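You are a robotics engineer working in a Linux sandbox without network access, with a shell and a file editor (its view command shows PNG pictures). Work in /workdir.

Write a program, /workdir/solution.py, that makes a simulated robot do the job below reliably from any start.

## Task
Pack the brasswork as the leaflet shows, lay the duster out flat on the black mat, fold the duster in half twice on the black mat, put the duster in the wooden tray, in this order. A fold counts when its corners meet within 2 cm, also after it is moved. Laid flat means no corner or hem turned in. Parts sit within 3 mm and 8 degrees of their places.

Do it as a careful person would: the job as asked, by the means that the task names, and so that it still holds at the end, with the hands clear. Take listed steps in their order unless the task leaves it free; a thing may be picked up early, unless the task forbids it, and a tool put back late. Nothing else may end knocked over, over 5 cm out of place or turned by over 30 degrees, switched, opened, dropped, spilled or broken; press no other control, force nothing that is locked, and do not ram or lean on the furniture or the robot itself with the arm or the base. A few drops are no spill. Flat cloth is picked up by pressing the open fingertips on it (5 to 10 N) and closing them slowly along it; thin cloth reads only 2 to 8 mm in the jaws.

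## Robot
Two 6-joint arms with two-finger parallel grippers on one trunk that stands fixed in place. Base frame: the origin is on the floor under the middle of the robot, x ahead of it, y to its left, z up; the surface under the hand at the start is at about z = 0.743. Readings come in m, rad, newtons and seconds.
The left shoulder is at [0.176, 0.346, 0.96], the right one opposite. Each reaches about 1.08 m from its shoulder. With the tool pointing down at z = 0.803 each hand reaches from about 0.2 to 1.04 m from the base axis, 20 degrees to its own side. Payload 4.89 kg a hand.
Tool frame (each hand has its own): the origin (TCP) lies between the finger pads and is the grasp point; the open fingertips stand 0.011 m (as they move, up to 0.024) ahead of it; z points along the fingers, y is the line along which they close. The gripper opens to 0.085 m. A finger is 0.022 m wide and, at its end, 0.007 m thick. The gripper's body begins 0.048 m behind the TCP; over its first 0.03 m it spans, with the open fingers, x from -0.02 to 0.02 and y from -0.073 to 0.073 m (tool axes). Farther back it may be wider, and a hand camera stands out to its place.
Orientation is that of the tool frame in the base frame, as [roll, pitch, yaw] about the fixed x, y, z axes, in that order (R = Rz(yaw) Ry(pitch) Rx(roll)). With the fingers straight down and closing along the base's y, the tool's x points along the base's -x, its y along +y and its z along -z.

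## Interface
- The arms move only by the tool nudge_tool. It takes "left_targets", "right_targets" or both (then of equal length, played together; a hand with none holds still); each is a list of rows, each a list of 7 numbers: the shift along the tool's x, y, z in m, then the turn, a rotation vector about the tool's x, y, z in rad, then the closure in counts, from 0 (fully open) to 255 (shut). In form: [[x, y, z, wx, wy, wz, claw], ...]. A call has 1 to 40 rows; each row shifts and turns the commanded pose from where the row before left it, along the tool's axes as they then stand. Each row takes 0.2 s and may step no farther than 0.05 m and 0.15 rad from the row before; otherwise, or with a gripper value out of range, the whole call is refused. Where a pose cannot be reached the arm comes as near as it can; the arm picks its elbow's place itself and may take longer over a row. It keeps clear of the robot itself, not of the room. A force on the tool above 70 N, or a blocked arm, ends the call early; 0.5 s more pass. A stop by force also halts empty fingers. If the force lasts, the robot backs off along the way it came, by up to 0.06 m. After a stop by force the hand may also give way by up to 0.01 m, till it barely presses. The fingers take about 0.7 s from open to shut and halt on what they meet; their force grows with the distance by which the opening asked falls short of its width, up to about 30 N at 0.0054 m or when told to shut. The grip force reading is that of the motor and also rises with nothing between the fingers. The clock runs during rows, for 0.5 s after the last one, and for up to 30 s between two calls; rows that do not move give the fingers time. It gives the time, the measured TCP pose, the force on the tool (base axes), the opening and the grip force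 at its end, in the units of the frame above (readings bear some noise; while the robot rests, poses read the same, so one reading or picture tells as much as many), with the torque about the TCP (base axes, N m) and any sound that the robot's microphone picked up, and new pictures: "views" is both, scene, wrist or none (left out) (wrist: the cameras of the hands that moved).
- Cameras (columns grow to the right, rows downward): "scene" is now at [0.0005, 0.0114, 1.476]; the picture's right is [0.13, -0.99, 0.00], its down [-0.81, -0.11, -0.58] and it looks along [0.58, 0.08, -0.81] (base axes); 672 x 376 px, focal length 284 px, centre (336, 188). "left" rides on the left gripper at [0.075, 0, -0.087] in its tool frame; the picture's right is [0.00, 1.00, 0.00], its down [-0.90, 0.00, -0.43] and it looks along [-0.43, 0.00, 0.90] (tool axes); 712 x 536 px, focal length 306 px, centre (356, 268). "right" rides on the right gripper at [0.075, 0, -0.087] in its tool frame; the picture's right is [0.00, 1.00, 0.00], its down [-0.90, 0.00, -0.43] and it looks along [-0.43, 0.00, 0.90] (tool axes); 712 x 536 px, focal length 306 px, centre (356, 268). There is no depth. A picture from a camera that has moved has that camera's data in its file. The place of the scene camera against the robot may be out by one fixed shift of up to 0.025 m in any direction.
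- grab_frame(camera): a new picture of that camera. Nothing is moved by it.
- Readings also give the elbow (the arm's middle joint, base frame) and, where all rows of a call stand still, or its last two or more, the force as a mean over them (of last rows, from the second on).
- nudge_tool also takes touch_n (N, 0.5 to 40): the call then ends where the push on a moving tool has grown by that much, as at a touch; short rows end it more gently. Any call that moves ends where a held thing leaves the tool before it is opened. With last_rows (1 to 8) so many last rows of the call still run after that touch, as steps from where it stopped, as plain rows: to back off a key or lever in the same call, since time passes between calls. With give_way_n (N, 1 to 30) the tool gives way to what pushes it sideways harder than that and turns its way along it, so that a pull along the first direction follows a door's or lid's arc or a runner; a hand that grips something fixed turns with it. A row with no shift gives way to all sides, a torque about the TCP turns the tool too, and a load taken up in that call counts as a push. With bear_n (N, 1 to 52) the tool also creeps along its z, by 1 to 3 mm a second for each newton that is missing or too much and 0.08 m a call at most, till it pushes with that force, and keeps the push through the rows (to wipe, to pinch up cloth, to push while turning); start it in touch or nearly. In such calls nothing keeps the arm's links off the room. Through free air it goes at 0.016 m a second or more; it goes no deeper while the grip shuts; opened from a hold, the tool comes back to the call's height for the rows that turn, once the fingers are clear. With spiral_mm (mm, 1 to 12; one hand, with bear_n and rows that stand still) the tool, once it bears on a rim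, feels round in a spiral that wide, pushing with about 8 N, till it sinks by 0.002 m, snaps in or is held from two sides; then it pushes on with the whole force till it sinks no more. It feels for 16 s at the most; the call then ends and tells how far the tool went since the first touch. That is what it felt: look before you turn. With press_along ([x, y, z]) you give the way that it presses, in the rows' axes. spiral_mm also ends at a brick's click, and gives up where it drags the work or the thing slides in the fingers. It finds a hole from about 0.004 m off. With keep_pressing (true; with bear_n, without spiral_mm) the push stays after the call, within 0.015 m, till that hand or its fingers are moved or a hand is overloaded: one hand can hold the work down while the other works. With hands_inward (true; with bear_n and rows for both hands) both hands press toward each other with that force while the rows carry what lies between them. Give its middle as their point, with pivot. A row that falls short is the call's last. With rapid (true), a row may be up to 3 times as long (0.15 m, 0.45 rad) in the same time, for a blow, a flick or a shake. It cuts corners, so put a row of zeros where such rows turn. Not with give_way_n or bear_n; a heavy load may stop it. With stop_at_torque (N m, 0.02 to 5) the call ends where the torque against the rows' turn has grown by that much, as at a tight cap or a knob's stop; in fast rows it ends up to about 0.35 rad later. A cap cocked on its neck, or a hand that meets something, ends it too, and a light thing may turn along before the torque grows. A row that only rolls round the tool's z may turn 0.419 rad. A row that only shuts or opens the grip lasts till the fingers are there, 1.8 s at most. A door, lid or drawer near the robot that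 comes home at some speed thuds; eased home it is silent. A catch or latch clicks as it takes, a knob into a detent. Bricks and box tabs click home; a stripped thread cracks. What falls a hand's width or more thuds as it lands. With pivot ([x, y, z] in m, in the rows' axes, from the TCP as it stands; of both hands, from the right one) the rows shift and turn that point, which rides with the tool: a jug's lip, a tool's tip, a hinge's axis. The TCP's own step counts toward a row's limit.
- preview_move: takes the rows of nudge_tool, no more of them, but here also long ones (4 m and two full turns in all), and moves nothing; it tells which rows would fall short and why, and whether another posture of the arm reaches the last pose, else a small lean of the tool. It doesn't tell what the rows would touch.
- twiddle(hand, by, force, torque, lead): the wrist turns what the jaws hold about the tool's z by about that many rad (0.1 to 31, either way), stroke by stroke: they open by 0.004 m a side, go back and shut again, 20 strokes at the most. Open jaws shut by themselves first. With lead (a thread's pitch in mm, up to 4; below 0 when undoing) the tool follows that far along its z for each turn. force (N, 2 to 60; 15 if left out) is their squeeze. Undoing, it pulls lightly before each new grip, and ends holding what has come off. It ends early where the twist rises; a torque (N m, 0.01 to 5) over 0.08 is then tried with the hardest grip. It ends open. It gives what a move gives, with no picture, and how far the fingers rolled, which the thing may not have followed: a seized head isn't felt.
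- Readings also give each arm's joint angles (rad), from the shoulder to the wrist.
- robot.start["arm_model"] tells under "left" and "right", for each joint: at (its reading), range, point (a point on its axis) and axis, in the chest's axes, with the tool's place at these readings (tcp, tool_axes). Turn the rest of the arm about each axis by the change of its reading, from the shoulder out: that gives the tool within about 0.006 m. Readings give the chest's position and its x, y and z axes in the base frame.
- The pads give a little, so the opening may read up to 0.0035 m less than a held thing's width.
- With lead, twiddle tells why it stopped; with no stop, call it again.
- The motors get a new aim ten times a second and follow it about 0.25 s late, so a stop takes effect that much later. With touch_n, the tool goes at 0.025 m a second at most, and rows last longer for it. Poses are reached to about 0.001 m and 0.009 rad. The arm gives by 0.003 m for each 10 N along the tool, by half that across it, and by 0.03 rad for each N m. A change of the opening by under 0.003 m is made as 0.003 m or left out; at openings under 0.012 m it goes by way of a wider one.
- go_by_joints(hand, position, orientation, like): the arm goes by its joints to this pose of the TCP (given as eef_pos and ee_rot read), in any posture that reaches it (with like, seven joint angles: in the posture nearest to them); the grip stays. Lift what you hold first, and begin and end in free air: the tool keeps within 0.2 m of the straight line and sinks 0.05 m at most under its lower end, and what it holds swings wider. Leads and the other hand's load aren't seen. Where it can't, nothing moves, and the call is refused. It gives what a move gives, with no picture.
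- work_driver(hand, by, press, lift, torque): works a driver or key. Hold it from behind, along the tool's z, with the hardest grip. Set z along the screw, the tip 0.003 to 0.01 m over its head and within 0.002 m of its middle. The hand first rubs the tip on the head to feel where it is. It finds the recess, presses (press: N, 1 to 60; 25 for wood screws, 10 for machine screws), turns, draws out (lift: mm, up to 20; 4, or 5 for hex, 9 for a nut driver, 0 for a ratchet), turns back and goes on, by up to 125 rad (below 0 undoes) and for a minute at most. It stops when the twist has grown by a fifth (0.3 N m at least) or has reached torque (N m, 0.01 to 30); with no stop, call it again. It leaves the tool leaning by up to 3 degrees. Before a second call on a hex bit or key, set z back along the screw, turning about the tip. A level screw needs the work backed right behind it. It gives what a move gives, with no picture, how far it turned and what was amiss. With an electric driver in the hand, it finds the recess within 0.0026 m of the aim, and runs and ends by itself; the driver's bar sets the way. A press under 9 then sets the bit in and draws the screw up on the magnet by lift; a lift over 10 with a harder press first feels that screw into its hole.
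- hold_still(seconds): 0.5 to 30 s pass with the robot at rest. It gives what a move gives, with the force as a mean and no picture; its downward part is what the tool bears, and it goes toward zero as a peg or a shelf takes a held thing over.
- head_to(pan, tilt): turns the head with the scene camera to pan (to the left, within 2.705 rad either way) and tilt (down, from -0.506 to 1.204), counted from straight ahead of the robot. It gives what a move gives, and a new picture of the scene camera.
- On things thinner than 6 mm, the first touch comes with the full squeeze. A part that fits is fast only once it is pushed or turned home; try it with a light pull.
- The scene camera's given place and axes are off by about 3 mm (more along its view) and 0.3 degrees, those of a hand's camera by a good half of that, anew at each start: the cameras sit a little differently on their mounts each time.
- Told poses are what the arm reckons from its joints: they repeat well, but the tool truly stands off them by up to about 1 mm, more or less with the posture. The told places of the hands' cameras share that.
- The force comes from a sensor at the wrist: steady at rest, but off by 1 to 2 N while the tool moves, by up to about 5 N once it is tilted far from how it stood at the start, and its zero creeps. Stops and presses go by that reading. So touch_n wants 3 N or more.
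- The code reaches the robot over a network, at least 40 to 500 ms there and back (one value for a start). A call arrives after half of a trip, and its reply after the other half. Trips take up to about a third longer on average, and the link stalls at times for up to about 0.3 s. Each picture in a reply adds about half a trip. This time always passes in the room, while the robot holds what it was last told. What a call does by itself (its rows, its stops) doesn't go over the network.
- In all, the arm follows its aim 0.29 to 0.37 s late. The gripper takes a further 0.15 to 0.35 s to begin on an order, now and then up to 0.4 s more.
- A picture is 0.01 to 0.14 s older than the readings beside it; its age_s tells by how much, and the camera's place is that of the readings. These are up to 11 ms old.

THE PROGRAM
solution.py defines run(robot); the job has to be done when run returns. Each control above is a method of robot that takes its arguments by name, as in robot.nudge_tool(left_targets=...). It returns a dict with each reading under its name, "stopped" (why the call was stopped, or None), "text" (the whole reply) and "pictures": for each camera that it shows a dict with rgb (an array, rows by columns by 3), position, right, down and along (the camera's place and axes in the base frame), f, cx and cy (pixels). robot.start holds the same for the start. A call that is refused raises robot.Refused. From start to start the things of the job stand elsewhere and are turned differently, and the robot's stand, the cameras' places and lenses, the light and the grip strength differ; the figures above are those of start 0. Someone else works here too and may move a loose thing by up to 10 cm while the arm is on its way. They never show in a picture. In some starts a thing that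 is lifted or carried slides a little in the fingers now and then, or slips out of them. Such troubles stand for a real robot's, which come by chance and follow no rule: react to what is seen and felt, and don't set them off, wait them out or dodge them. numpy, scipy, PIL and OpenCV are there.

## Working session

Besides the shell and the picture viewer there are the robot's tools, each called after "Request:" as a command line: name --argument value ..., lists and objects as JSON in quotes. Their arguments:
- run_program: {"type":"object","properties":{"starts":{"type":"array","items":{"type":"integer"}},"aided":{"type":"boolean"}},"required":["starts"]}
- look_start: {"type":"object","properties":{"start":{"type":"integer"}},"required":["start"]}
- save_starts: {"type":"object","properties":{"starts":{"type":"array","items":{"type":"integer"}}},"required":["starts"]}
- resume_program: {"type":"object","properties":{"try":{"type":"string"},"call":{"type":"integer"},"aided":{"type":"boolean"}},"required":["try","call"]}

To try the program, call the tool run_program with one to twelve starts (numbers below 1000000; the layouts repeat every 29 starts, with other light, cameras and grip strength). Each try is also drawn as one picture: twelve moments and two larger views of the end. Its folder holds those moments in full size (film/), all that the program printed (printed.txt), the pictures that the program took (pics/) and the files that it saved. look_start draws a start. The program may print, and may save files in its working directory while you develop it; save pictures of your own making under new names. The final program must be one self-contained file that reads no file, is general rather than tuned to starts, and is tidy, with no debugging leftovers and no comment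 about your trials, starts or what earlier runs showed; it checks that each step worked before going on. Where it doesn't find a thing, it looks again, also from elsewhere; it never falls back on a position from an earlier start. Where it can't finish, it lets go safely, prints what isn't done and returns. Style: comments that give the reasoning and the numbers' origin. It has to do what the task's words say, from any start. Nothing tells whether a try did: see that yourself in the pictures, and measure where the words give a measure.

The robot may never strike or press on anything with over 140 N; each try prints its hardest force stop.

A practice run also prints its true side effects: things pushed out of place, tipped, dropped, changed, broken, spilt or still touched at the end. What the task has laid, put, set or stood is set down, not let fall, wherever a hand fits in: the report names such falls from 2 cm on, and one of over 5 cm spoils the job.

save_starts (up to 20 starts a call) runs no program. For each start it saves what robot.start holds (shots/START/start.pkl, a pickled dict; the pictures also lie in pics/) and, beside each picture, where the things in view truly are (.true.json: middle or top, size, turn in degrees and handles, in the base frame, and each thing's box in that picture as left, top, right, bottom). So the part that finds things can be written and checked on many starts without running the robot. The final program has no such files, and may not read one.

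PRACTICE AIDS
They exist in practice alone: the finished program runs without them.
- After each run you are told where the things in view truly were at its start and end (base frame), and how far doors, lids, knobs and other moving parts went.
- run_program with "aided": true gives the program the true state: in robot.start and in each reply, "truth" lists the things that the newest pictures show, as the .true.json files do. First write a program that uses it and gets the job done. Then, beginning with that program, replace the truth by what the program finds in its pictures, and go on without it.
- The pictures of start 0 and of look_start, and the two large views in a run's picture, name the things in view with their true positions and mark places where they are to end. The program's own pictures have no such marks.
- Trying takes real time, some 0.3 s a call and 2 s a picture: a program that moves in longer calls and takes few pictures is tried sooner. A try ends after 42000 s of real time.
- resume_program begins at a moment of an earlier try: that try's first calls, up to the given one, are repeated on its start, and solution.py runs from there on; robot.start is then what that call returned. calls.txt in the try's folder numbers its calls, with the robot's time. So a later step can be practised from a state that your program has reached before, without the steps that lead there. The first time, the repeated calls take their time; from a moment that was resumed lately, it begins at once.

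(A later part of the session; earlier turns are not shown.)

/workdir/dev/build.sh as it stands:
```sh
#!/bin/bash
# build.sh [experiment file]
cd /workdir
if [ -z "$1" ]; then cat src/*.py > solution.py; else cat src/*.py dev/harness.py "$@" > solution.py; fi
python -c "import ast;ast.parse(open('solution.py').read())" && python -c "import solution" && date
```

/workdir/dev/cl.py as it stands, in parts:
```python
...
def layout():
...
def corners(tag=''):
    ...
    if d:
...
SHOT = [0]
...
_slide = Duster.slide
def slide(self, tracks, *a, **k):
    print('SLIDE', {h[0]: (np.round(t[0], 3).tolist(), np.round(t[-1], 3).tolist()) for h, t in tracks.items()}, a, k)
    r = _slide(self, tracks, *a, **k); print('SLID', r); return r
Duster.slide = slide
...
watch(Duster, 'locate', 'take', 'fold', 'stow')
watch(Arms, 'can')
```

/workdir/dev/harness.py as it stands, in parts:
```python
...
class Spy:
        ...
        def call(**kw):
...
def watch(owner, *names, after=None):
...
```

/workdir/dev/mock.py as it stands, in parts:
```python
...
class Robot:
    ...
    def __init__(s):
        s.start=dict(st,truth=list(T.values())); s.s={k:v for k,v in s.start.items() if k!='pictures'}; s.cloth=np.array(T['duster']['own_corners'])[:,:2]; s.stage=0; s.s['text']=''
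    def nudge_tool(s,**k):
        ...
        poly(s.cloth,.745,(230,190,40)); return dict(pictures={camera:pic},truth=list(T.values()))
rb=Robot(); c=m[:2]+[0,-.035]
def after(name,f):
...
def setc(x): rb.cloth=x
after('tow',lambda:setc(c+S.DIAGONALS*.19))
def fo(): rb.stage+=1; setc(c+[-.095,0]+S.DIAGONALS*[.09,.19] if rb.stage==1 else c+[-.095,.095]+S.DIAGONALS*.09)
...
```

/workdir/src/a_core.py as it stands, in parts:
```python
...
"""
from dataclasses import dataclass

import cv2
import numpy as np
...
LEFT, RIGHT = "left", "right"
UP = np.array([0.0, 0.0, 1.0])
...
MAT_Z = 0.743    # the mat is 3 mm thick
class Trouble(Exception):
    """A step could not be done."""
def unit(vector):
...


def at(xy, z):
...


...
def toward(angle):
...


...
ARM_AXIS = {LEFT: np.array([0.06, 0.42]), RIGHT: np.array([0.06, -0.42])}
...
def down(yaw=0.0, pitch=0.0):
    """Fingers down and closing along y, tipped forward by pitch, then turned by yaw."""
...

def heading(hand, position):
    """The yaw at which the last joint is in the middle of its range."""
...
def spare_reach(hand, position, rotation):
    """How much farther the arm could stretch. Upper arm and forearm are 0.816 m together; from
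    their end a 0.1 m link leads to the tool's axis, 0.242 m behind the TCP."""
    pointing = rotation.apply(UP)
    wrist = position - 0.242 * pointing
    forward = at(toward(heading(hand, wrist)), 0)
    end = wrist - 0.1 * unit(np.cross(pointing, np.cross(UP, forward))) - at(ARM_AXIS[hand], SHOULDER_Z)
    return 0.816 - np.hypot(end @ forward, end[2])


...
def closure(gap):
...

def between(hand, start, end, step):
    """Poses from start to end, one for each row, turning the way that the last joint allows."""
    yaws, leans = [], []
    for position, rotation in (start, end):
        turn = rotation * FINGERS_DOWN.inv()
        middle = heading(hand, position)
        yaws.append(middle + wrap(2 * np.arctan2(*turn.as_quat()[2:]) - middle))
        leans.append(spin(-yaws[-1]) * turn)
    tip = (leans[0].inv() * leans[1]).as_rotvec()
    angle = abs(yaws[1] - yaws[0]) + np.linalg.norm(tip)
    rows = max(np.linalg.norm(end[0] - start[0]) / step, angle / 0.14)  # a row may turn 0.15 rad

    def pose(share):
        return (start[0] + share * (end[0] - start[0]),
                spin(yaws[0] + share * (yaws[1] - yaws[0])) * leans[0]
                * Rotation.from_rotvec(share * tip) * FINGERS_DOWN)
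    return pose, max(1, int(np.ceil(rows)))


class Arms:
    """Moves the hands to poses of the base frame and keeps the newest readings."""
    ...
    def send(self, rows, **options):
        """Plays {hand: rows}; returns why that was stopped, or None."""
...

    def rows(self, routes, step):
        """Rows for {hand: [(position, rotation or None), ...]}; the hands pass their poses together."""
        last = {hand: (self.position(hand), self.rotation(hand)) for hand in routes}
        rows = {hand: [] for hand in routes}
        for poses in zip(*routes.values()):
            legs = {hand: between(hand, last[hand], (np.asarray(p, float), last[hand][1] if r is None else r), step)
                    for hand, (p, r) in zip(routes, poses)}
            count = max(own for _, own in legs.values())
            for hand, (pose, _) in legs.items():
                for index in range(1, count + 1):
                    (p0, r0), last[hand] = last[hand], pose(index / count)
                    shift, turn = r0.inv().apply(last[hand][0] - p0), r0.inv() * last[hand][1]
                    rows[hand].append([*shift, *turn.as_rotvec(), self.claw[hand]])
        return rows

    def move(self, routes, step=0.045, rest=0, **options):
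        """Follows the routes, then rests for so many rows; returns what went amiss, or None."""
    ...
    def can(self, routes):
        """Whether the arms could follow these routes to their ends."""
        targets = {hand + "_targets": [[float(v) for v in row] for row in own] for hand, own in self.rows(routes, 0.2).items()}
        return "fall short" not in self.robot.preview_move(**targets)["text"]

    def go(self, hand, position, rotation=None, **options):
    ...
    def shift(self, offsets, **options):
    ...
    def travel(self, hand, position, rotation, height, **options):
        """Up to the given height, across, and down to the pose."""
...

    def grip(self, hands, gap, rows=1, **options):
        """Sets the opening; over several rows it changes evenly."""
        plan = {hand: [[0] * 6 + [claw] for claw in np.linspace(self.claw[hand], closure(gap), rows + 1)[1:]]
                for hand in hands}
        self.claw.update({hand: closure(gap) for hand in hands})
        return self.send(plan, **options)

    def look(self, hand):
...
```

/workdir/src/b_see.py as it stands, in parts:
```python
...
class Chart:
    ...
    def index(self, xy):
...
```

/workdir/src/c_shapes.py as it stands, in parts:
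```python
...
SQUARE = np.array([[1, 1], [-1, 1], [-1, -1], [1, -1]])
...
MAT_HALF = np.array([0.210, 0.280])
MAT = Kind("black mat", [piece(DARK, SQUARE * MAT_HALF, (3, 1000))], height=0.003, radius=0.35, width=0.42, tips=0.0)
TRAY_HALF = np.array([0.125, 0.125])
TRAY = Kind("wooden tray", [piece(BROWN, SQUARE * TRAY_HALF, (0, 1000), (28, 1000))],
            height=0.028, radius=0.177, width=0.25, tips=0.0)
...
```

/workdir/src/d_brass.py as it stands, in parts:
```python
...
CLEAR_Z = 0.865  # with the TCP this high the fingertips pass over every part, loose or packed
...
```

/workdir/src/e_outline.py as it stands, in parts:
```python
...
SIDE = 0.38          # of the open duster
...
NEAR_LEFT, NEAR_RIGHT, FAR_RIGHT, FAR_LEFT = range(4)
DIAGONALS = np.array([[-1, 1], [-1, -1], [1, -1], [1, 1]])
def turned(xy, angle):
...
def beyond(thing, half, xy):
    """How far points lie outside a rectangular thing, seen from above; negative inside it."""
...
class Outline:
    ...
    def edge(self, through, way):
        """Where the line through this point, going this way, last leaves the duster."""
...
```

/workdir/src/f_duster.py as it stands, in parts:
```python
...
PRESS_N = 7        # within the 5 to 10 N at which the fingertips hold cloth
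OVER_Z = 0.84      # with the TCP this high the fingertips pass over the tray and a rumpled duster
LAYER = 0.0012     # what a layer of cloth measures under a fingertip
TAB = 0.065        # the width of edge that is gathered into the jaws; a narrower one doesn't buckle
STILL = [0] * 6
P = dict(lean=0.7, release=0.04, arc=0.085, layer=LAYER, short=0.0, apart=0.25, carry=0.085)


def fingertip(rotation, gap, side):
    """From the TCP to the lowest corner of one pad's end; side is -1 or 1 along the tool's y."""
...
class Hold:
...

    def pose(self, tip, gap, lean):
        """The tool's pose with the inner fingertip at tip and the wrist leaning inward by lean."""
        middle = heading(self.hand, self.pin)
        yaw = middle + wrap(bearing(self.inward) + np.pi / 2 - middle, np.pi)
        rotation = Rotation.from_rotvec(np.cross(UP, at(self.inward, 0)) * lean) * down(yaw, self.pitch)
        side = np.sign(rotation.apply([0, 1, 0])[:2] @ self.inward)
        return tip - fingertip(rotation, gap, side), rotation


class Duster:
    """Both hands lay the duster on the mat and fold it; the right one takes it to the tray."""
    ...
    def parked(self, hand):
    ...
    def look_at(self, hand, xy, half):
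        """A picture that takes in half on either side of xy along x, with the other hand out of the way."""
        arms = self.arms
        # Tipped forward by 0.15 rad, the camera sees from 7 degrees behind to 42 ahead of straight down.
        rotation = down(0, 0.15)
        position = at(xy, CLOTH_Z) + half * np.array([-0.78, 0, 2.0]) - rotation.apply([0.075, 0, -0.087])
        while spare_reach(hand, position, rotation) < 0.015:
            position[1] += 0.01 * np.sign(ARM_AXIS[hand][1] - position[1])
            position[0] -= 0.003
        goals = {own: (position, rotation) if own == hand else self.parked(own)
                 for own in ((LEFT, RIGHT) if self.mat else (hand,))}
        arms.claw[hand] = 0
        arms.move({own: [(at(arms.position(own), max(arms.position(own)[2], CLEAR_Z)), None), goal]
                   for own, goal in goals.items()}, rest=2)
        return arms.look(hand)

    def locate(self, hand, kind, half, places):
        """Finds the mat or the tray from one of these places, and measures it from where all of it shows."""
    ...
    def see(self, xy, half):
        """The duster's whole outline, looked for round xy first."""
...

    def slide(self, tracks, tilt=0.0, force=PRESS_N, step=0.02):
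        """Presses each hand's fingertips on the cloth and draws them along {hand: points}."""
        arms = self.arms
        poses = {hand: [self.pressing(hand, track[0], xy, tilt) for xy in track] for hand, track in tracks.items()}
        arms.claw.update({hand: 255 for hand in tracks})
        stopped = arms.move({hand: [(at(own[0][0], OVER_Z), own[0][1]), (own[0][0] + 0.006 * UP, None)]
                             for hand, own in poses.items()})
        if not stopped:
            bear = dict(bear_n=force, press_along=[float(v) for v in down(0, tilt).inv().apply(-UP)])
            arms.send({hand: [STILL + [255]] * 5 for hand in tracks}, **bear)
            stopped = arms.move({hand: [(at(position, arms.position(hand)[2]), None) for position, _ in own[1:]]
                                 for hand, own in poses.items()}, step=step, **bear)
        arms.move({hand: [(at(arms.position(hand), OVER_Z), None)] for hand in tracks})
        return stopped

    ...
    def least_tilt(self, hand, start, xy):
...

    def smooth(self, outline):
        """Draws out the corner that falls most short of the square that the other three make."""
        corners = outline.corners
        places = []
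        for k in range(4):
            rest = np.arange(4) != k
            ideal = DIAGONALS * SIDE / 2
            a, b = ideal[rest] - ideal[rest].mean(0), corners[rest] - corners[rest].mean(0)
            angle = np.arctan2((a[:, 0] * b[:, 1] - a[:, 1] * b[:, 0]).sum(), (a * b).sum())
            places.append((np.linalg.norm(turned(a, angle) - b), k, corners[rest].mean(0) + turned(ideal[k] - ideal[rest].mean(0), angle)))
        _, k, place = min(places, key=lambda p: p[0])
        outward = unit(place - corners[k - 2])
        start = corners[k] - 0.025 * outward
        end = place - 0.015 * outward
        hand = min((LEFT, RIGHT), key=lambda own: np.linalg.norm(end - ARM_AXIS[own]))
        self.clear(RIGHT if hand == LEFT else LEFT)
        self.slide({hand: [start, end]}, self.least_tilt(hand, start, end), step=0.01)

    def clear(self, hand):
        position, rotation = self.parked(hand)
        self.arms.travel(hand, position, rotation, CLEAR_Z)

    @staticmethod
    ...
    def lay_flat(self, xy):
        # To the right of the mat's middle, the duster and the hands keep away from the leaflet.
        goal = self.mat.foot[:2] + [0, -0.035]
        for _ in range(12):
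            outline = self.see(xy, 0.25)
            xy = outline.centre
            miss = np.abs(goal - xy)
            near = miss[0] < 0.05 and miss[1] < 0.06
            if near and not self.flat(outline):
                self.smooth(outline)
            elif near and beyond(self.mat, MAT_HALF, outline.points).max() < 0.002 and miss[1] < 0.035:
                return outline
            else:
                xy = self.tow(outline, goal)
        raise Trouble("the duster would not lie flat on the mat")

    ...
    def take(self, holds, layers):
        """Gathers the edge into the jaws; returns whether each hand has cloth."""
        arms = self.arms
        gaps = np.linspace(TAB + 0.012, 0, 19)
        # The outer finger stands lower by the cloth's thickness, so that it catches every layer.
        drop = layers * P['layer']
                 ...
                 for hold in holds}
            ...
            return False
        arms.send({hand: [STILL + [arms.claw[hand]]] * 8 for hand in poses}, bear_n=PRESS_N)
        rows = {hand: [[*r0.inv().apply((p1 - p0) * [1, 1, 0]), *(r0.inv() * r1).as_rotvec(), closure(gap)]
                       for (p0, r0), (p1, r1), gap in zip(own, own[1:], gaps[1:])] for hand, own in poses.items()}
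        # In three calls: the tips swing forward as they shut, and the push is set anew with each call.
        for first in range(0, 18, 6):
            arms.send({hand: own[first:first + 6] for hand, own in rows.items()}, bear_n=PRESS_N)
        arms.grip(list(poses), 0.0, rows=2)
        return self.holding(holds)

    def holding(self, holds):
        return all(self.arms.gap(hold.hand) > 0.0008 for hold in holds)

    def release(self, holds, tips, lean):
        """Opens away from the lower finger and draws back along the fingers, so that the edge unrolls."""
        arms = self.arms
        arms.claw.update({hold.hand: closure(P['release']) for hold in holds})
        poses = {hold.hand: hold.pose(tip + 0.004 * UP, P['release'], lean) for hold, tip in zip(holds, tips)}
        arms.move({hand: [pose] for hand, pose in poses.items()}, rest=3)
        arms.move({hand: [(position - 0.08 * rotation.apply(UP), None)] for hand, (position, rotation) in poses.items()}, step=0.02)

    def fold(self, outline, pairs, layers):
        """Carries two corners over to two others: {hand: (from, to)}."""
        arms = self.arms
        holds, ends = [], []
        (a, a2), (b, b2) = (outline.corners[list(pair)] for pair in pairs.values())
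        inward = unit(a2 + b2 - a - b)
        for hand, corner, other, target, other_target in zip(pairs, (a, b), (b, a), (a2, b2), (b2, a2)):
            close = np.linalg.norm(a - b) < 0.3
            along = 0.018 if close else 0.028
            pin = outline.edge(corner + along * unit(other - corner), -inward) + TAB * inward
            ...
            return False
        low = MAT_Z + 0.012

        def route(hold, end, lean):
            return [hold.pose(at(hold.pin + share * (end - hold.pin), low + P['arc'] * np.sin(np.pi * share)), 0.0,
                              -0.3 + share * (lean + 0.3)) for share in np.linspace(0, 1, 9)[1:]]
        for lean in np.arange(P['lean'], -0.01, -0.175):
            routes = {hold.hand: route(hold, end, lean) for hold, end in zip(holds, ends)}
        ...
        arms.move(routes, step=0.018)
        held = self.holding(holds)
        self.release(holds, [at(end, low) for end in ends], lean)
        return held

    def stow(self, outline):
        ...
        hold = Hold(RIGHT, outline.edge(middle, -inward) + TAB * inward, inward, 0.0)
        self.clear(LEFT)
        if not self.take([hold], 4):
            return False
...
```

```bash
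cd /workdir && python - <<'E'
import re
s=open('src/a_core.py').read()
s=s.replace('''    """How much farther the arm could stretch. Upper arm and forearm are 0.816 m together; from
    their end a 0.1 m link leads to the tool's axis, 0.242 m behind the TCP."""''','''    """How far the arm is from its limits. Upper arm and forearm are 0.816 m together; from their
    end a 0.1 m link leads to the tool's axis, 0.242 m behind the TCP. With that wrist nearer than
    0.285 m to the arm's axis, a low hand folds the arm against the robot's body."""''')
s=s.replace("    return 0.816 - np.hypot(end @ forward, end[2])\n","    return min(0.816 - np.hypot(end @ forward, end[2]), np.linalg.norm(wrist[:2] - ARM_AXIS[hand]) - 0.285)\n")
s=s.replace("def between(hand, start, end, step):","def between(hand, start, end, step, turn_step):")
s=s.replace("angle / 0.14)  # a row may turn 0.15 rad","angle / turn_step)")
s=s.replace('''    def rows(self, routes, step):
        """Rows for {hand: [(position, rotation or None), ...]}; the hands pass their poses together."""''','''    def rows(self, routes, step, turn_step=0.14):
        """Rows for {hand: [(position, rotation or None), ...]}; the hands pass their poses together.
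        A row may shift 0.05 m and turn 0.15 rad."""''')
s=s.replace("last[hand][1] if r is None else r), step)","last[hand][1] if r is None else r),\n                                  step, turn_step)")
s=s.replace('''        targets = {hand + "_targets": [[float(v) for v in row] for row in own] for hand, own in self.rows(routes, 0.2).items()}
''','''        targets = {hand + "_targets": [[float(v) for v in row] for row in own]
                   for hand, own in self.rows(routes, 0.2, 0.45).items()}
''')
s=s.replace('''    def grip(self, hands, gap, rows=1''','''    def withdraw(self, goals, height):
        """Up to the given height and on to {hand: pose}. Where a hand is hemmed in by the other arm
        or by the body, it first steps to its own side or forward."""
        for forward, aside in ((0, 0), (0, 0.05), (0.06, 0), (0.06, 0.1), (-0.05, 0.05)):
            routes = {}
            for hand, goal in goals.items():
                first = self.position(hand) + [forward, aside * np.sign(ARM_AXIS[hand][1]), 0.02 * bool(forward or aside)]
                routes[hand] = [(first, None), (at(first, max(first[2], height)), None), goal]
            if self.can(routes):
                return self.move(routes, rest=2)
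        return "out of reach"

    def grip(self, hands, gap, rows=1''')
open('src/a_core.py','w').write(s)

s=open('src/f_duster.py').read()
s=s.replace("P = dict(lean=0.7, release=0.04, arc=0.085, layer=LAYER, short=0.0, apart=0.25, carry=0.085)",
 "P = dict(lean=-0.5, release=0.05, arc=0.085, layer=LAYER, short=0.0, apart=0.25, carry=0.085, high=0.008, push=0.085, tab=0.065)")
s=s.replace("TAB = 0.065        # the width of edge that is gathered into the jaws; a narrower one doesn't buckle\n","")
s=re.sub(r"\bTAB\b","P['tab']",s)
s=s.replace('''    def pose(self, tip, gap, lean):
        """The tool's pose with the inner fingertip at tip and the wrist leaning inward by lean."""''','''    def pose(self, tip, gap, lean, finger=INNER):
        """The tool's pose with this finger's tip at tip and the wrist leaning inward by lean."""''')
s=s.replace("side = np.sign(rotation.apply([0, 1, 0])[:2] @ self.inward)","side = finger * np.sign(rotation.apply([0, 1, 0])[:2] @ self.inward)")
s=s.replace("STILL = [0] * 6\n","STILL = [0] * 6\nINNER, OUTER = 1, -1\n")
a=s.index("        arms.claw[hand] = 0\n        arms.move({own:"); b=s.index("        return arms.look(hand)")
s=s[:a]+"        arms.claw[hand] = 0\n        arms.withdraw(goals, CLEAR_Z)\n"+s[b:]
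a=s.index("    def slide(self"); b=s.index("    def smooth(self")
s=s[:a]+'''    def leanings(self, tracks, z):
        """Ways to hold shut fingers along {hand: points}, the best first: (tilt, {hand: poses}).
        Upright or leading fingertips chatter, so the wrist leans ahead as far as the reach allows."""
        ways = []
        for tilt in (0.3, 0.45, 0.6):
            choices = []
            for hand, track in tracks.items():
                choices.append([])
                for yaw in heading(hand, track[0]) + np.linspace(-2.5, 2.5, 13):
                    rotation = down(yaw, tilt)
                    poses = [(at(xy, z) - fingertip(rotation, 0.0, 0), rotation) for xy in track]
                    if all(spare_reach(hand, *pose) > 0.012 for pose in poses):
                        wrists = np.array([position - 0.242 * rotation.apply(UP) for position, _ in poses])
                        leading = max(toward(yaw) @ unit(track[-1] - track[0]), -0.6)
                        choices[-1].append((leading + 0.1 * abs(yaw - heading(hand, track[0])), wrists, poses))
            for own in product(*choices):
                apart = np.linalg.norm(own[0][1] - own[-1][1], axis=1).min() if len(own) > 1 else 1.0
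                cost = sum(choice[0] for choice in own) + 2 * tilt + 20 * max(0.27 - apart, 0)
                ways.append((cost, tilt, {hand: choice[2] for hand, choice in zip(tracks, own)}))
        return [way[1:] for way in sorted(ways, key=lambda way: way[0])]

    def slide(self, tracks, layers=1, force=PRESS_N, step=0.02):
        """Presses each hand's fingertips on the cloth and draws them along {hand: points}.
        Returns False if the arms can't get there."""
        arms = self.arms
        aside = {hand: self.parked(hand) for hand in (LEFT, RIGHT) if hand not in tracks}
        if aside:
            arms.withdraw(aside, CLEAR_Z)
        for tilt, poses in self.leanings(tracks, MAT_Z + layers * LAYER)[:24:3]:
            over = {hand: [(at(own[0][0], OVER_Z), own[0][1]), (own[0][0] + 0.008 * UP, None)] for hand, own in poses.items()}
            if arms.can({hand: over[hand] + own + [(at(own[-1][0], OVER_Z), None)] for hand, own in poses.items()}):
                break
        else:
            return False
        arms.claw.update({hand: 255 for hand in tracks})
        # The last millimetres slowly: the arm's mass makes a hard knock of a quick touch.
        if not arms.move(over) and not arms.move({hand: own[:1] for hand, own in poses.items()}, step=0.002):
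            bear = dict(bear_n=force, press_along=[float(v) for v in down(0, tilt).inv().apply(-UP)])
            arms.send({hand: [STILL + [255]] * 3 for hand in tracks}, **bear)
            arms.move({hand: [(at(position, arms.position(hand)[2]), None) for position, _ in own[1:]]
                       for hand, own in poses.items()}, step=step, **bear)
        arms.move({hand: [(at(arms.position(hand), OVER_Z), None)] for hand in tracks})
        return True

    def next_stop(self, outline, goal):
        """Cloth slides off the tray's rim but crumples against it. So the duster goes straight to
        the left till it is past the tray, then forward between the tray and the leaflet."""
        tray_side = self.tray.foot[1] + turned(SQUARE * TRAY_HALF, self.tray.yaw)[:, 1].max()
        lane = max(tray_side + 0.005 + SIDE / 2, self.mat.foot[1] - 0.11)
        if outline.centre[1] < lane - 0.02:
            return np.array([outline.corners[[NEAR_LEFT, NEAR_RIGHT], 0].max() + SIDE / 2, lane])
        return np.array([goal[0], lane]) if outline.centre[0] > goal[0] + 0.05 else goal

    def tow(self, outline, goal):
        """Draws the duster toward goal by its leading edge, for as far as the fingers can go at once.
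        Returns where its middle should then be."""
        shares = np.linspace(0, 1, 41)
        length = np.linalg.norm(goal - outline.centre) + abs(outline.yaw) * SIDE / 2

        def way(point):  # it is turned square over the first two thirds of the way
            offset = np.exp(-1j * outline.yaw * np.minimum(1.5 * shares, 1)) * complex(*(point - outline.centre))
            return outline.centre + np.outer(shares, goal - outline.centre) + np.c_[offset.real, offset.imag]
        first = np.argmax((DIAGONALS + np.roll(DIAGONALS, 1, 0)) @ (goal - outline.centre))
        ends = outline.corners[[first, first - 1]]
        outward = unit(ends.mean(0) - outline.centre)
        start, end = ends[np.argsort(ends @ [1, -1])]  # the left hand takes the nearer or the left end
        choices = {LEFT: [], RIGHT: []}
        for along, inset, hand in product(np.arange(0.025, SIDE - 0.02, 0.015), (0.014, 0.028), choices):
            track = way(outline.edge(start + along / SIDE * (end - start), outward) - inset * outward)
            # A pressing finger jams against the mat's 3 mm edge, so one that starts beside it stays there.
            beside = beyond(self.mat, MAT_HALF, track)
            free = (((beside[0] < -0.008) | (beside > 0.018)) & (beyond(self.tray, TRAY_HALF, track) > 0.035)
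                    & (np.linalg.norm(track - ARM_AXIS[hand], axis=1) < 0.99))
            choices[hand].append((shares[np.argmin(np.r_[free, False]) - 1] * free[0], along, abs(inset - 0.025), track))
        # Two fingers near the corners keep the edge taut. One alone serves for a short way only.
        plans = [(min(left[0], right[0]), {LEFT: left, RIGHT: right}, left[1] + SIDE - right[1] + left[2] + right[2])
                 for left, right in product(*choices.values()) if right[1] - left[1] > 0.235]
        plans += [(min(own[0], 0.12 / length), {hand: own}, 1 + abs(own[1] - SIDE / 2) + own[2])
                  for hand in choices for own in choices[hand]]
        plans = [plan for plan in plans if plan[0] * length > min(0.06, 0.7 * length)]
        plans.sort(key=lambda plan: 0.7 * plan[2] - plan[0] * (length + 0.1))
        for count in (2, 1):
            for share, hands, _ in [plan for plan in plans if len(plan[1]) == count][:9:4]:
                stops = np.linspace(0, 40 * share, 4).round().astype(int)
                if self.slide({hand: own[3][stops] for hand, own in hands.items()}):
                    return way(outline.centre)[stops[-1]]
        raise Trouble("the duster lies where the hands can't draw it")

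'''+s[b:]
s=s.replace('''        self.clear(RIGHT if hand == LEFT else LEFT)
        self.slide({hand: [start, end]}, self.least_tilt(hand, start, end), step=0.01)

    def clear(self, hand):
        position, rotation = self.parked(hand)
        self.arms.travel(hand, position, rotation, CLEAR_Z)
''','''        self.slide({hand: [start, end]}, step=0.01)
''')
s=s.replace("        self.clear(LEFT)\n","        arms.withdraw({LEFT: self.parked(LEFT)}, CLEAR_Z)\n")
s=s.replace("goal = self.mat.foot[:2] + [0, -0.035]","goal = self.mat.foot[:2] + [0, -0.045]")
s=s.replace("and miss[1] < 0.035:","and miss[1] < 0.02:").replace("xy = self.tow(outline, goal)","xy = self.tow(outline, self.next_stop(outline, goal))")
s=s.replace("near = miss[0] < 0.05 and miss[1] < 0.06","near = miss[0] < 0.05 and miss[1] < 0.08")
a=s.index("        rows = {hand: [[*r0.inv()"); b=s.index("        arms.grip(list(poses), 0.0, rows=2)")
s=s[:a]+'''        # In three calls: the tips swing forward as they shut, and the push is set anew with each call.
        for first in range(1, len(gaps), 6):
            rows = {hand: [] for hand in poses}
            for hand, own in poses.items():
                steps = [(arms.position(hand), arms.rotation(hand))] + own[first:first + 6]
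                for (p0, r0), (p1, r1), gap in zip(steps, steps[1:], gaps[first:]):
                    turn = (r0.inv() * r1).as_rotvec()
                    rows[hand].append([*r0.inv().apply((p1 - p0) * [1, 1, 0]), *(unit(turn) * min(np.linalg.norm(turn), 0.14)), closure(gap)])
            arms.send(rows, bear_n=PRESS_N)
'''+s[b:]
a=s.index("    def release(self"); b=s.index("    def fold(self")
s=s[:a]+'''    def release(self, holds, tips, lean):
        """Opens away from the outer finger, which then unrolls the gathered edge as it passes over."""
        arms = self.arms
        gap = P['release']
        arms.claw.update({hold.hand: closure(gap) for hold in holds})
        poses = {hold.hand: hold.pose(tip + max(gap * np.sin(lean), 0) * UP, gap, lean, OUTER) for hold, tip in zip(holds, tips)}
        arms.move({hand: [pose] for hand, pose in poses.items()}, step=0.006, rest=2)
        self.peek(holds, 'open')
        arms.shift({hold.hand: at(hold.inward, 0) * P['push'] / 2 for hold in holds}, step=0.01)
        self.peek(holds, 'half')
        arms.shift({hold.hand: at(hold.inward, 0) * P['push'] / 2 for hold in holds}, step=0.01)
        arms.shift({hold.hand: 0.06 * UP for hold in holds}, step=0.03)

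    def peek(self, holds, tag):
        pass

'''+s[b:]
s=s.replace("low = MAT_Z + 0.012","low = MAT_Z + 0.004 * layers + P['high']")
s=s.replace("at(hold.pin + share * (end - hold.pin), low + P['arc'] * np.sin(np.pi * share))","at(hold.pin + share * (end - hold.pin), MAT_Z + share * (low - MAT_Z) + 0.005 * (share < 1) + P['arc'] * np.sin(np.pi * share))")
s=s.replace("for lean in np.arange(P['lean'], -0.01, -0.175):","for lean in P['lean'] * np.array([1, 0.6, 0.3, 0]):")
s=s.replace("        held = self.holding(holds)\n        self.release(holds, [at","        held = self.holding(holds)\n        self.peek(holds, 'carried')\n        self.release(holds, [at")
open('src/f_duster.py','w').write(s)
s=open('src/a_core.py').read()
s=s.replace("from dataclasses import dataclass\n","from dataclasses import dataclass\nfrom itertools import product\n")
open('src/a_core.py','w').write(s)
s=open('dev/cl.py').read()
s=s.replace("    r = _slide(self, tracks, *a, **k); print('SLID', r); return r","    r = _slide(self, tracks, *a, **k); print('SLID', r, {h[0]: np.round(self.arms.rotation(h).apply([0, 0, -1]), 2).tolist() for h in tracks}); return r")
s=s.replace("watch(Arms, 'can')","""def peek(self, holds, tag):
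    for h in holds: self.arms.look(h.hand)
    corners(tag + ' v%02d' % SHOT[0])
Duster.peek = peek""")
open('dev/cl.py','w').write(s)
E
cat > dev/e5.py <<'E'
@logged
def run(robot):
    n = layout()
    P.update({0: dict(lean=-0.5, high=0.008), 3: dict(lean=-0.5, high=0.018), 19: dict(lean=0, high=0.008), 22: dict(lean=0, high=0.018),
              11: dict(lean=0.35, high=0.006, release=0.03), 28: dict(lean=-0.5, high=0.008, release=0.02), 5: dict(lean=-0.75, high=0.01, release=0.04),
              9: dict(lean=0, high=0.008, release=0.015), 15: dict(lean=0.35, high=0.035, release=0.06), 20: dict(lean=-0.3, high=0.003),
              23: dict(lean=0, high=0.008, tab=0.045, push=0.065), 26: dict(lean=-0.5, high=0.008, tab=0.045, push=0.065)}.get(n, {}))
    print('layout', n, P)
    arms = Arms(robot)
    arms.save = True
    d = Duster(arms)
    arms.go(RIGHT, [0.55, -0.35, 1.0], down())
    d.mat = d.locate(LEFT, MAT, MAT_HALF, [(0.6, 0.05)])
    d.tray = d.locate(RIGHT, TRAY, TRAY_HALF, [d.mat.foot[:2] + [-0.05, -0.42]])
    o = d.lay_flat(d.mat.foot[:2] + [0.22, -0.4])
    print('FLAT')
    o.corners = corners()[:, :2]
    d.fold(o, {LEFT: (FAR_LEFT, NEAR_LEFT), RIGHT: (FAR_RIGHT, NEAR_RIGHT)}, 1)
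    o = d.see(o.centre - [0.095, 0], 0.15)
    print('FOLD1')
    d.fold(o, {LEFT: (FAR_RIGHT, FAR_LEFT), RIGHT: (NEAR_RIGHT, NEAR_LEFT)}, 2)
    o = d.see(o.centre + [0, 0.095], 0.14)
    print('FOLD2')
    print('DONE')
E
sed -i "s/^after('tow',lambda:setc(c+S.DIAGONALS\*.19))/def tow(self,o,g,_t=S.Duster.tow):\n    r=_t(self,o,g); setc(r+S.DIAGONALS*.19); return r\nS.Duster.tow=tow/; s/c=m\[:2\]+\[0,-.035\]/c=m[:2]+[0,-.045]/; s/truth=list(T.values()))$/truth=list(dict(T,duster=dict(T['duster'],own_corners=np.c_[s.cloth,np.full(4,.744)].tolist())).values()))/" dev/mock.py; sed -i "s/s.start=dict(st,truth=list(dict.*; s.s=/s.start=dict(st,truth=list(T.values())); s.s=/" dev/mock.py
dev/build.sh dev/cl.py dev/e5.py; for s in 0 5 9 15 20 23 26 11; do echo == $s; python dev/mock.py $s; grep -E "^SLID" /tmp/mock/log.txt | cut -c1-130 | paste - - | sed 's/() {}//; s/SLIDE//; s/SLID//'; done
```

```text
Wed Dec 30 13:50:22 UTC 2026
== 0
DONE
t=137.4
 {'l': ([0.645, -0.145], [0.645, 0.124]), 'r': ([0.876, -0.211], [0.886, 0.124])} 	 True {'l': [-0.36, 0.25, 0.9], 'r': [-0.38, -0.21, 0.9]}
 {'l': ([0.815, 0.127], [0.813, 0.152])} 	 True {'l': [-0.24, 0.17, 0.96]}
 {'l': ([0.65, 0.157], [0.371, 0.156]), 'r': ([0.65, -0.161], [0.371, -0.161])} 	 True {'l': [-0.29, 0.06, 0.96], 'r': [-0.29, -0.06, 0.96]}
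 {'l': ([0.369, 0.152], [0.368, 0.217]), 'r': ([0.702, 0.152], [0.701, 0.217])} 	 True {'l': [-0.21, 0.21, 0.96], 'r': [-0.23, 0.19, 0.96]}
== 5
DONE
t=150.2
 {'l': ([0.819, -0.167], [0.827, -0.05])} 	 True {'l': [-0.18, 0.24, 0.96]}
 {'l': ([0.666, -0.057], [0.665, 0.089]), 'r': ([0.908, -0.057], [0.907, 0.089])} 	 True {'l': [-0.27, 0.34, 0.9], 'r': [-0.34, -0.27, 0.9]}
 {'l': ([0.832, 0.089], [0.83, 0.16])} 	 True {'l': [-0.23, 0.18, 0.96]}
 {'l': ([0.668, 0.164], [0.472, 0.164]), 'r': ([0.668, -0.154], [0.472, -0.154])} 	 True {'l': [-0.29, 0.06, 0.96], 'r': [-0.29, -0.06, 0.96]}
 {'l': ([0.47, 0.16], [0.469, 0.217]), 'r': ([0.802, 0.16], [0.802, 0.217])} 	 True {'l': [-0.33, 0.28, 0.9], 'r': [-0.43, -0.04, 0.9]}
== 9
DONE
t=118.4
 {'l': ([0.525, -0.16], [0.524, 0.151]), 'r': ([0.856, -0.155], [0.854, 0.16])} 	 True {'l': [-0.43, 0.37, 0.83], 'r': [-0.55, 0.14, 0.83]}
 {'l': ([0.528, 0.164], [0.321, 0.164]), 'r': ([0.528, -0.154], [0.321, -0.154])} 	 True {'l': [-0.29, 0.07, 0.96], 'r': [-0.29, -0.08, 0.96]}
 {'l': ([0.319, 0.16], [0.319, 0.217]), 'r': ([0.652, 0.16], [0.651, 0.217])} 	 True {'l': [0.03, 0.29, 0.96], 'r': [-0.24, 0.18, 0.96]}
== 15
REACH left [0.3381 0.215  0.8106]
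REACH left [0.3381 0.215  0.8406]
REACH left [0.3381 0.215  0.8706]
REACH left [0.3381 0.215  0.8706]
REACH left [0.3381 0.215  0.8706]
DONE
t=150.0
 {'l': ([0.763, -0.161], [0.804, -0.053])} 	 True {'l': [-0.17, 0.24, 0.96]}
 {'l': ([0.662, -0.062], [0.66, 0.099]), 'r': ([0.904, -0.062], [0.902, 0.099])} 	 True {'l': [-0.26, 0.35, 0.9], 'r': [-0.34, -0.27, 0.9]}
 {'l': ([0.828, 0.099], [0.826, 0.152])} 	 True {'l': [-0.24, 0.18, 0.96]}
 {'l': ([0.663, 0.157], [0.421, 0.156]), 'r': ([0.663, -0.161], [0.421, -0.161])} 	 True {'l': [-0.29, 0.06, 0.96], 'r': [-0.29, -0.06, 0.96]}
 {'l': ([0.419, 0.153], [0.418, 0.217]), 'r': ([0.752, 0.153], [0.751, 0.217])} 	 True {'l': [-0.22, 0.2, 0.96], 'r': [-0.28, 0.08, 0.96]}
== 20
DONE
t=144.2
 {'r': ([0.873, -0.252], [0.888, -0.145])} 	 True {'r': [-0.21, 0.21, 0.96]}
 {'l': ([0.689, -0.146], [0.688, 0.05]), 'r': ([0.931, -0.146], [0.93, 0.051])} 	 True {'l': [-0.37, 0.24, 0.9], 'r': [-0.37, -0.24, 0.9]}
 {'l': ([0.87, 0.051], [0.869, 0.108])} 	 True {'l': [-0.23, 0.19, 0.96]}
 {'l': ([0.692, 0.112], [0.472, 0.112]), 'r': ([0.692, -0.206], [0.473, -0.206])} 	 True {'l': [-0.29, 0.08, 0.96], 'r': [-0.29, -0.04, 0.96]}
 {'l': ([0.469, 0.108], [0.468, 0.167]), 'r': ([0.802, 0.108], [0.801, 0.167])} 	 True {'l': [-0.3, 0.31, 0.9], 'r': [-0.41, 0.15, 0.9]}
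== 23
DONE
t=164.0
 {'r': ([0.915, -0.218], [0.914, -0.105])} 	 True {'r': [-0.22, 0.2, 0.96]}
 {'l': ([0.726, -0.102], [0.726, -0.03]), 'r': ([0.968, -0.102], [0.967, -0.03])} 	 True {'l': [-0.38, 0.21, 0.9], 'r': [-0.42, 0.09, 0.9]}
 {'l': ([0.878, -0.03], [0.877, 0.088])} 	 True {'l': [-0.21, 0.21, 0.96]}
 {'l': ([0.877, 0.088], [0.876, 0.159])} 	 True {'l': [-0.24, 0.18, 0.96]}
 {'l': ([0.728, 0.162], [0.522, 0.162]), 'r': ([0.728, -0.154], [0.522, -0.154])} 	 True {'l': [-0.29, 0.05, 0.96], 'r': [-0.29, -0.06, 0.96]}
 {'l': ([0.519, 0.159], [0.519, 0.217]), 'r': ([0.807, 0.159], [0.806, 0.217])} 	 True {'l': [-0.34, 0.27, 0.9], 'r': [-0.43, -0.04, 0.9]}
== 26
DONE
t=138.4
 {'l': ([0.714, -0.192], [0.763, -0.095])} 	 True {'l': [-0.04, 0.29, 0.96]}
 {'l': ([0.578, -0.098], [0.577, 0.153]), 'r': ([0.865, -0.098], [0.864, 0.154])} 	 True {'l': [-0.47, 0.32, 0.83], 'r': [-0.55, 0.11, 0.83]}
 {'l': ([0.58, 0.158], [0.321, 0.164]), 'r': ([0.58, -0.16], [0.321, -0.154])} 	 True {'l': [-0.29, 0.07, 0.96], 'r': [-0.29, -0.07, 0.96]}
 {'l': ([0.319, 0.16], [0.318, 0.217]), 'r': ([0.652, 0.16], [0.651, 0.218])} 	 True {'l': [0.14, 0.26, 0.96], 'r': [-0.15, 0.26, 0.96]}
== 11
DONE
t=149.4
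 {'l': ([0.754, -0.203], [0.741, -0.047]), 'r': ([0.982, -0.28], [0.981, -0.062])} 	 True {'l': [-0.36, 0.24, 0.9], 'r': [-0.4, -0.18, 0.9]}
 {'l': ([0.9, -0.054], [0.898, 0.067])} 	 True {'l': [-0.21, 0.21, 0.96]}
 {'l': ([0.899, 0.067], [0.898, 0.102])} 	 True {'l': [-0.23, 0.18, 0.96]}
 {'l': ([0.735, 0.105], [0.471, 0.105]), 'r': ([0.735, -0.211], [0.471, -0.211])} 	 True {'l': [-0.29, 0.07, 0.96], 'r': [-0.29, -0.03, 0.96]}
 {'l': ([0.469, 0.102], [0.468, 0.167]), 'r': ([0.802, 0.102], [0.801, 0.167])} 	 True {'l': [-0.3, 0.32, 0.9], 'r': [-0.41, 0.16, 0.9]}
```

```bash
cd /workdir && python - <<'E'
s=open('src/f_duster.py').read()
s=s.replace("axis=1) < 0.99))","axis=1) < 1.02))")
s=s.replace("start, end = ends[np.argsort(ends @ [1, -1])]  # the left hand takes the nearer or the left end","start, end = ends")
s=s.replace('''left[1] + SIDE - right[1] + left[2] + right[2])
                 for left, right in product(*choices.values()) if right[1] - left[1] > 0.235]''','''SIDE - abs(left[1] - right[1]) + left[2] + right[2])
                 for left, right in product(*choices.values())
                 if abs(left[1] - right[1]) > 0.235 and left[3][0, 1] > right[3][0, 1] - 0.1]''')
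open('src/f_duster.py','w').write(s)
s=open('dev/e5.py').read()
s=s.replace("28: dict(lean=-0.5, high=0.008, release=0.02)","9: dict(lean=-0.5, high=0.008, release=0.02)").replace("9: dict(lean=0, high=0.008, release=0.015)","28: dict(lean=0, high=0.008, release=0.015)")
s=s.replace("15: dict(lean=0.35, high=0.035, release=0.06), 20: dict(lean=-0.3, high=0.003)","20: dict(lean=0.35, high=0.035, release=0.06), 15: dict(lean=-0.3, high=0.003)")
open('dev/e5.py','w').write(s)
E
dev/build.sh dev/cl.py dev/e5.py; for s in 0 9 23 11; do echo == $s; python dev/mock.py $s; grep -E "^SLID" /tmp/mock/log.txt | cut -c1-130 | paste - - | sed 's/() {}//; s/SLIDE//; s/SLID//'; done
```

```text
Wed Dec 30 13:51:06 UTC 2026
== 0
DONE
t=122.2
 {'l': ([0.645, -0.145], [0.65, 0.149]), 'r': ([0.891, -0.215], [0.905, 0.149])} 	 True {'l': [-0.3, 0.48, 0.83], 'r': [-0.5, -0.27, 0.83]}
 {'l': ([0.655, 0.157], [0.371, 0.156]), 'r': ([0.655, -0.161], [0.371, -0.161])} 	 True {'l': [-0.29, 0.06, 0.96], 'r': [-0.29, -0.06, 0.96]}
 {'l': ([0.369, 0.152], [0.368, 0.217]), 'r': ([0.702, 0.152], [0.701, 0.217])} 	 True {'l': [-0.21, 0.21, 0.96], 'r': [-0.23, 0.19, 0.96]}
== 9
DONE
t=118.4
 {'l': ([0.525, -0.16], [0.524, 0.151]), 'r': ([0.856, -0.155], [0.854, 0.16])} 	 True {'l': [-0.43, 0.37, 0.83], 'r': [-0.55, 0.14, 0.83]}
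 {'l': ([0.528, 0.164], [0.321, 0.164]), 'r': ([0.528, -0.154], [0.321, -0.154])} 	 True {'l': [-0.29, 0.07, 0.96], 'r': [-0.29, -0.08, 0.96]}
 {'l': ([0.319, 0.16], [0.319, 0.217]), 'r': ([0.652, 0.16], [0.651, 0.217])} 	 True {'l': [0.03, 0.29, 0.96], 'r': [-0.24, 0.18, 0.96]}
== 23
DONE
t=145.0
 {'r': ([0.915, -0.218], [0.914, -0.105])} 	 True {'r': [-0.22, 0.2, 0.96]}
 {'l': ([0.726, -0.102], [0.725, 0.041]), 'r': ([0.968, -0.102], [0.967, 0.041])} 	 True {'l': [-0.34, 0.45, 0.83], 'r': [-0.46, -0.33, 0.83]}
 {'l': ([0.998, 0.042], [0.997, 0.159]), 'r': ([0.726, 0.042], [0.724, 0.159])} 	 True {'l': [-0.44, 0.35, 0.83], 'r': [-0.52, 0.22, 0.83]}
 {'l': ([0.728, 0.162], [0.522, 0.162]), 'r': ([0.728, -0.154], [0.522, -0.154])} 	 True {'l': [-0.29, 0.05, 0.96], 'r': [-0.29, -0.06, 0.96]}
 {'l': ([0.519, 0.159], [0.519, 0.217]), 'r': ([0.852, 0.159], [0.851, 0.217])} 	 True {'l': [-0.44, 0.35, 0.83], 'r': [-0.5, -0.27, 0.83]}
== 11
DONE
t=130.6
 {'l': ([0.754, -0.203], [0.744, 0.005]), 'r': ([0.982, -0.28], [0.984, 0.003])} 	 True {'l': [-0.47, 0.31, 0.83], 'r': [-0.51, -0.23, 0.83]}
 {'l': ([0.987, 0.007], [0.985, 0.102]), 'r': ([0.745, 0.007], [0.743, 0.102])} 	 True {'l': [-0.43, 0.37, 0.83], 'r': [-0.51, 0.24, 0.83]}
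 {'l': ([0.747, 0.106], [0.471, 0.106]), 'r': ([0.747, -0.211], [0.471, -0.211])} 	 True {'l': [-0.29, 0.07, 0.96], 'r': [-0.29, -0.03, 0.96]}
 {'l': ([0.469, 0.102], [0.468, 0.167]), 'r': ([0.802, 0.102], [0.801, 0.167])} 	 True {'l': [-0.3, 0.32, 0.9], 'r': [-0.41, 0.16, 0.9]}
```

```bash
cd /workdir && python - <<'E'
s=open('src/f_duster.py').read()
s=s.replace("        start, end = ends\n","        start, end = ends[np.argsort(ends @ [1, -1])]  # the left hand takes the nearer or the left end\n")
s=s.replace('''SIDE - abs(left[1] - right[1]) + left[2] + right[2])
                 for left, right in product(*choices.values())
                 if abs(left[1] - right[1]) > 0.235 and left[3][0, 1] > right[3][0, 1] - 0.1]''','''left[1] + SIDE - right[1] + left[2] + right[2])
                 for left, right in product(*choices.values()) if right[1] - left[1] > 0.235]''')
s=s.replace("if all(spare_reach(hand, *pose) > 0.012 for pose in poses):","if all(self.has_room(hand, *pose) for pose in poses):")
s=s.replace('''    def leanings(self''','''    def has_room(self, hand, position, rotation):
        """In reach, and with the gripper's knuckles clear of the leaflet behind the mat's left part."""
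        knuckles = position - 0.08 * rotation.apply(UP) - self.mat.foot
        return spare_reach(hand, position, rotation) > 0.012 and (knuckles[0] < 0.19 or knuckles[1] < 0.035)

    def leanings(self''')
s=s.replace('''        for count in (2, 1):
            for share, hands, _ in [plan for plan in plans if len(plan[1]) == count][:9:4]:''','''        for wanted in ({LEFT, RIGHT}, {RIGHT}, {LEFT}):
            for share, hands, _ in [plan for plan in plans if set(plan[1]) == wanted][:17:4]:''')
open('src/f_duster.py','w').write(s)
E
dev/build.sh dev/cl.py dev/e5.py; for s in 0 9 23 11 28 15 26 5; do echo == $s; python dev/mock.py $s; grep -E "^SLID" /tmp/mock/log.txt | cut -c1-130 | paste - - | sed 's/() {}//; s/SLIDE//; s/SLID//' | head -n -2; done
```

```text
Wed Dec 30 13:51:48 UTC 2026
== 0
DONE
t=122.2
 {'l': ([0.645, -0.145], [0.65, 0.149]), 'r': ([0.891, -0.215], [0.905, 0.149])} 	 True {'l': [-0.3, 0.48, 0.83], 'r': [-0.5, -0.27, 0.83]}
== 9
DONE
t=118.4
 {'l': ([0.525, -0.16], [0.524, 0.151]), 'r': ([0.856, -0.155], [0.854, 0.16])} 	 True {'l': [-0.43, 0.37, 0.83], 'r': [-0.47, -0.31, 0.83]}
== 23
DONE
t=146.0
 {'r': ([0.915, -0.218], [0.914, -0.105])} 	 True {'r': [-0.22, 0.2, 0.96]}
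 {'l': ([0.726, -0.102], [0.725, 0.041]), 'r': ([0.968, -0.102], [0.967, 0.041])} 	 True {'l': [-0.34, 0.45, 0.83], 'r': [-0.46, -0.33, 0.83]}
 {'r': ([0.877, 0.042], [0.876, 0.159])} 	 True {'r': [-0.56, 0.03, 0.83]}
== 11
DONE
t=131.8
 {'l': ([0.754, -0.203], [0.744, 0.005]), 'r': ([0.982, -0.28], [0.984, 0.003])} 	 True {'l': [-0.47, 0.31, 0.83], 'r': [-0.51, -0.23, 0.83]}
 {'r': ([0.911, 0.007], [0.91, 0.102])} 	 True {'r': [-0.32, -0.29, 0.9]}
== 28
DONE
t=130.6
 {'l': ([0.721, -0.201], [0.723, 0.054]), 'r': ([0.944, -0.29], [0.963, 0.052])} 	 True {'l': [-0.46, 0.32, 0.83], 'r': [-0.52, -0.23, 0.83]}
 {'r': ([0.889, 0.059], [0.887, 0.102])} 	 True {'r': [-0.52, -0.21, 0.83]}
== 15
DONE
t=131.2
 {'r': ([0.763, -0.161], [0.804, -0.053])} 	 True {'r': [-0.14, 0.26, 0.96]}
 {'l': ([0.662, -0.062], [0.66, 0.152]), 'r': ([0.904, -0.062], [0.902, 0.152])} 	 True {'l': [-0.34, 0.45, 0.83], 'r': [-0.44, -0.35, 0.83]}
== 26
DONE
t=135.0
 {'r': ([0.714, -0.192], [0.763, -0.095])} 	 True {'r': [-0.13, 0.26, 0.96]}
 {'l': ([0.578, -0.098], [0.577, 0.16]), 'r': ([0.896, -0.098], [0.894, 0.16])} 	 True {'l': [-0.47, 0.32, 0.83], 'r': [-0.45, -0.33, 0.83]}
== 5
DONE
t=131.4
 {'r': ([0.819, -0.167], [0.827, -0.05])} 	 True {'r': [-0.23, 0.19, 0.96]}
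 {'l': ([0.666, -0.057], [0.664, 0.149]), 'r': ([0.908, -0.057], [0.906, 0.149])} 	 True {'l': [-0.35, 0.45, 0.83], 'r': [-0.44, -0.35, 0.83]}
```

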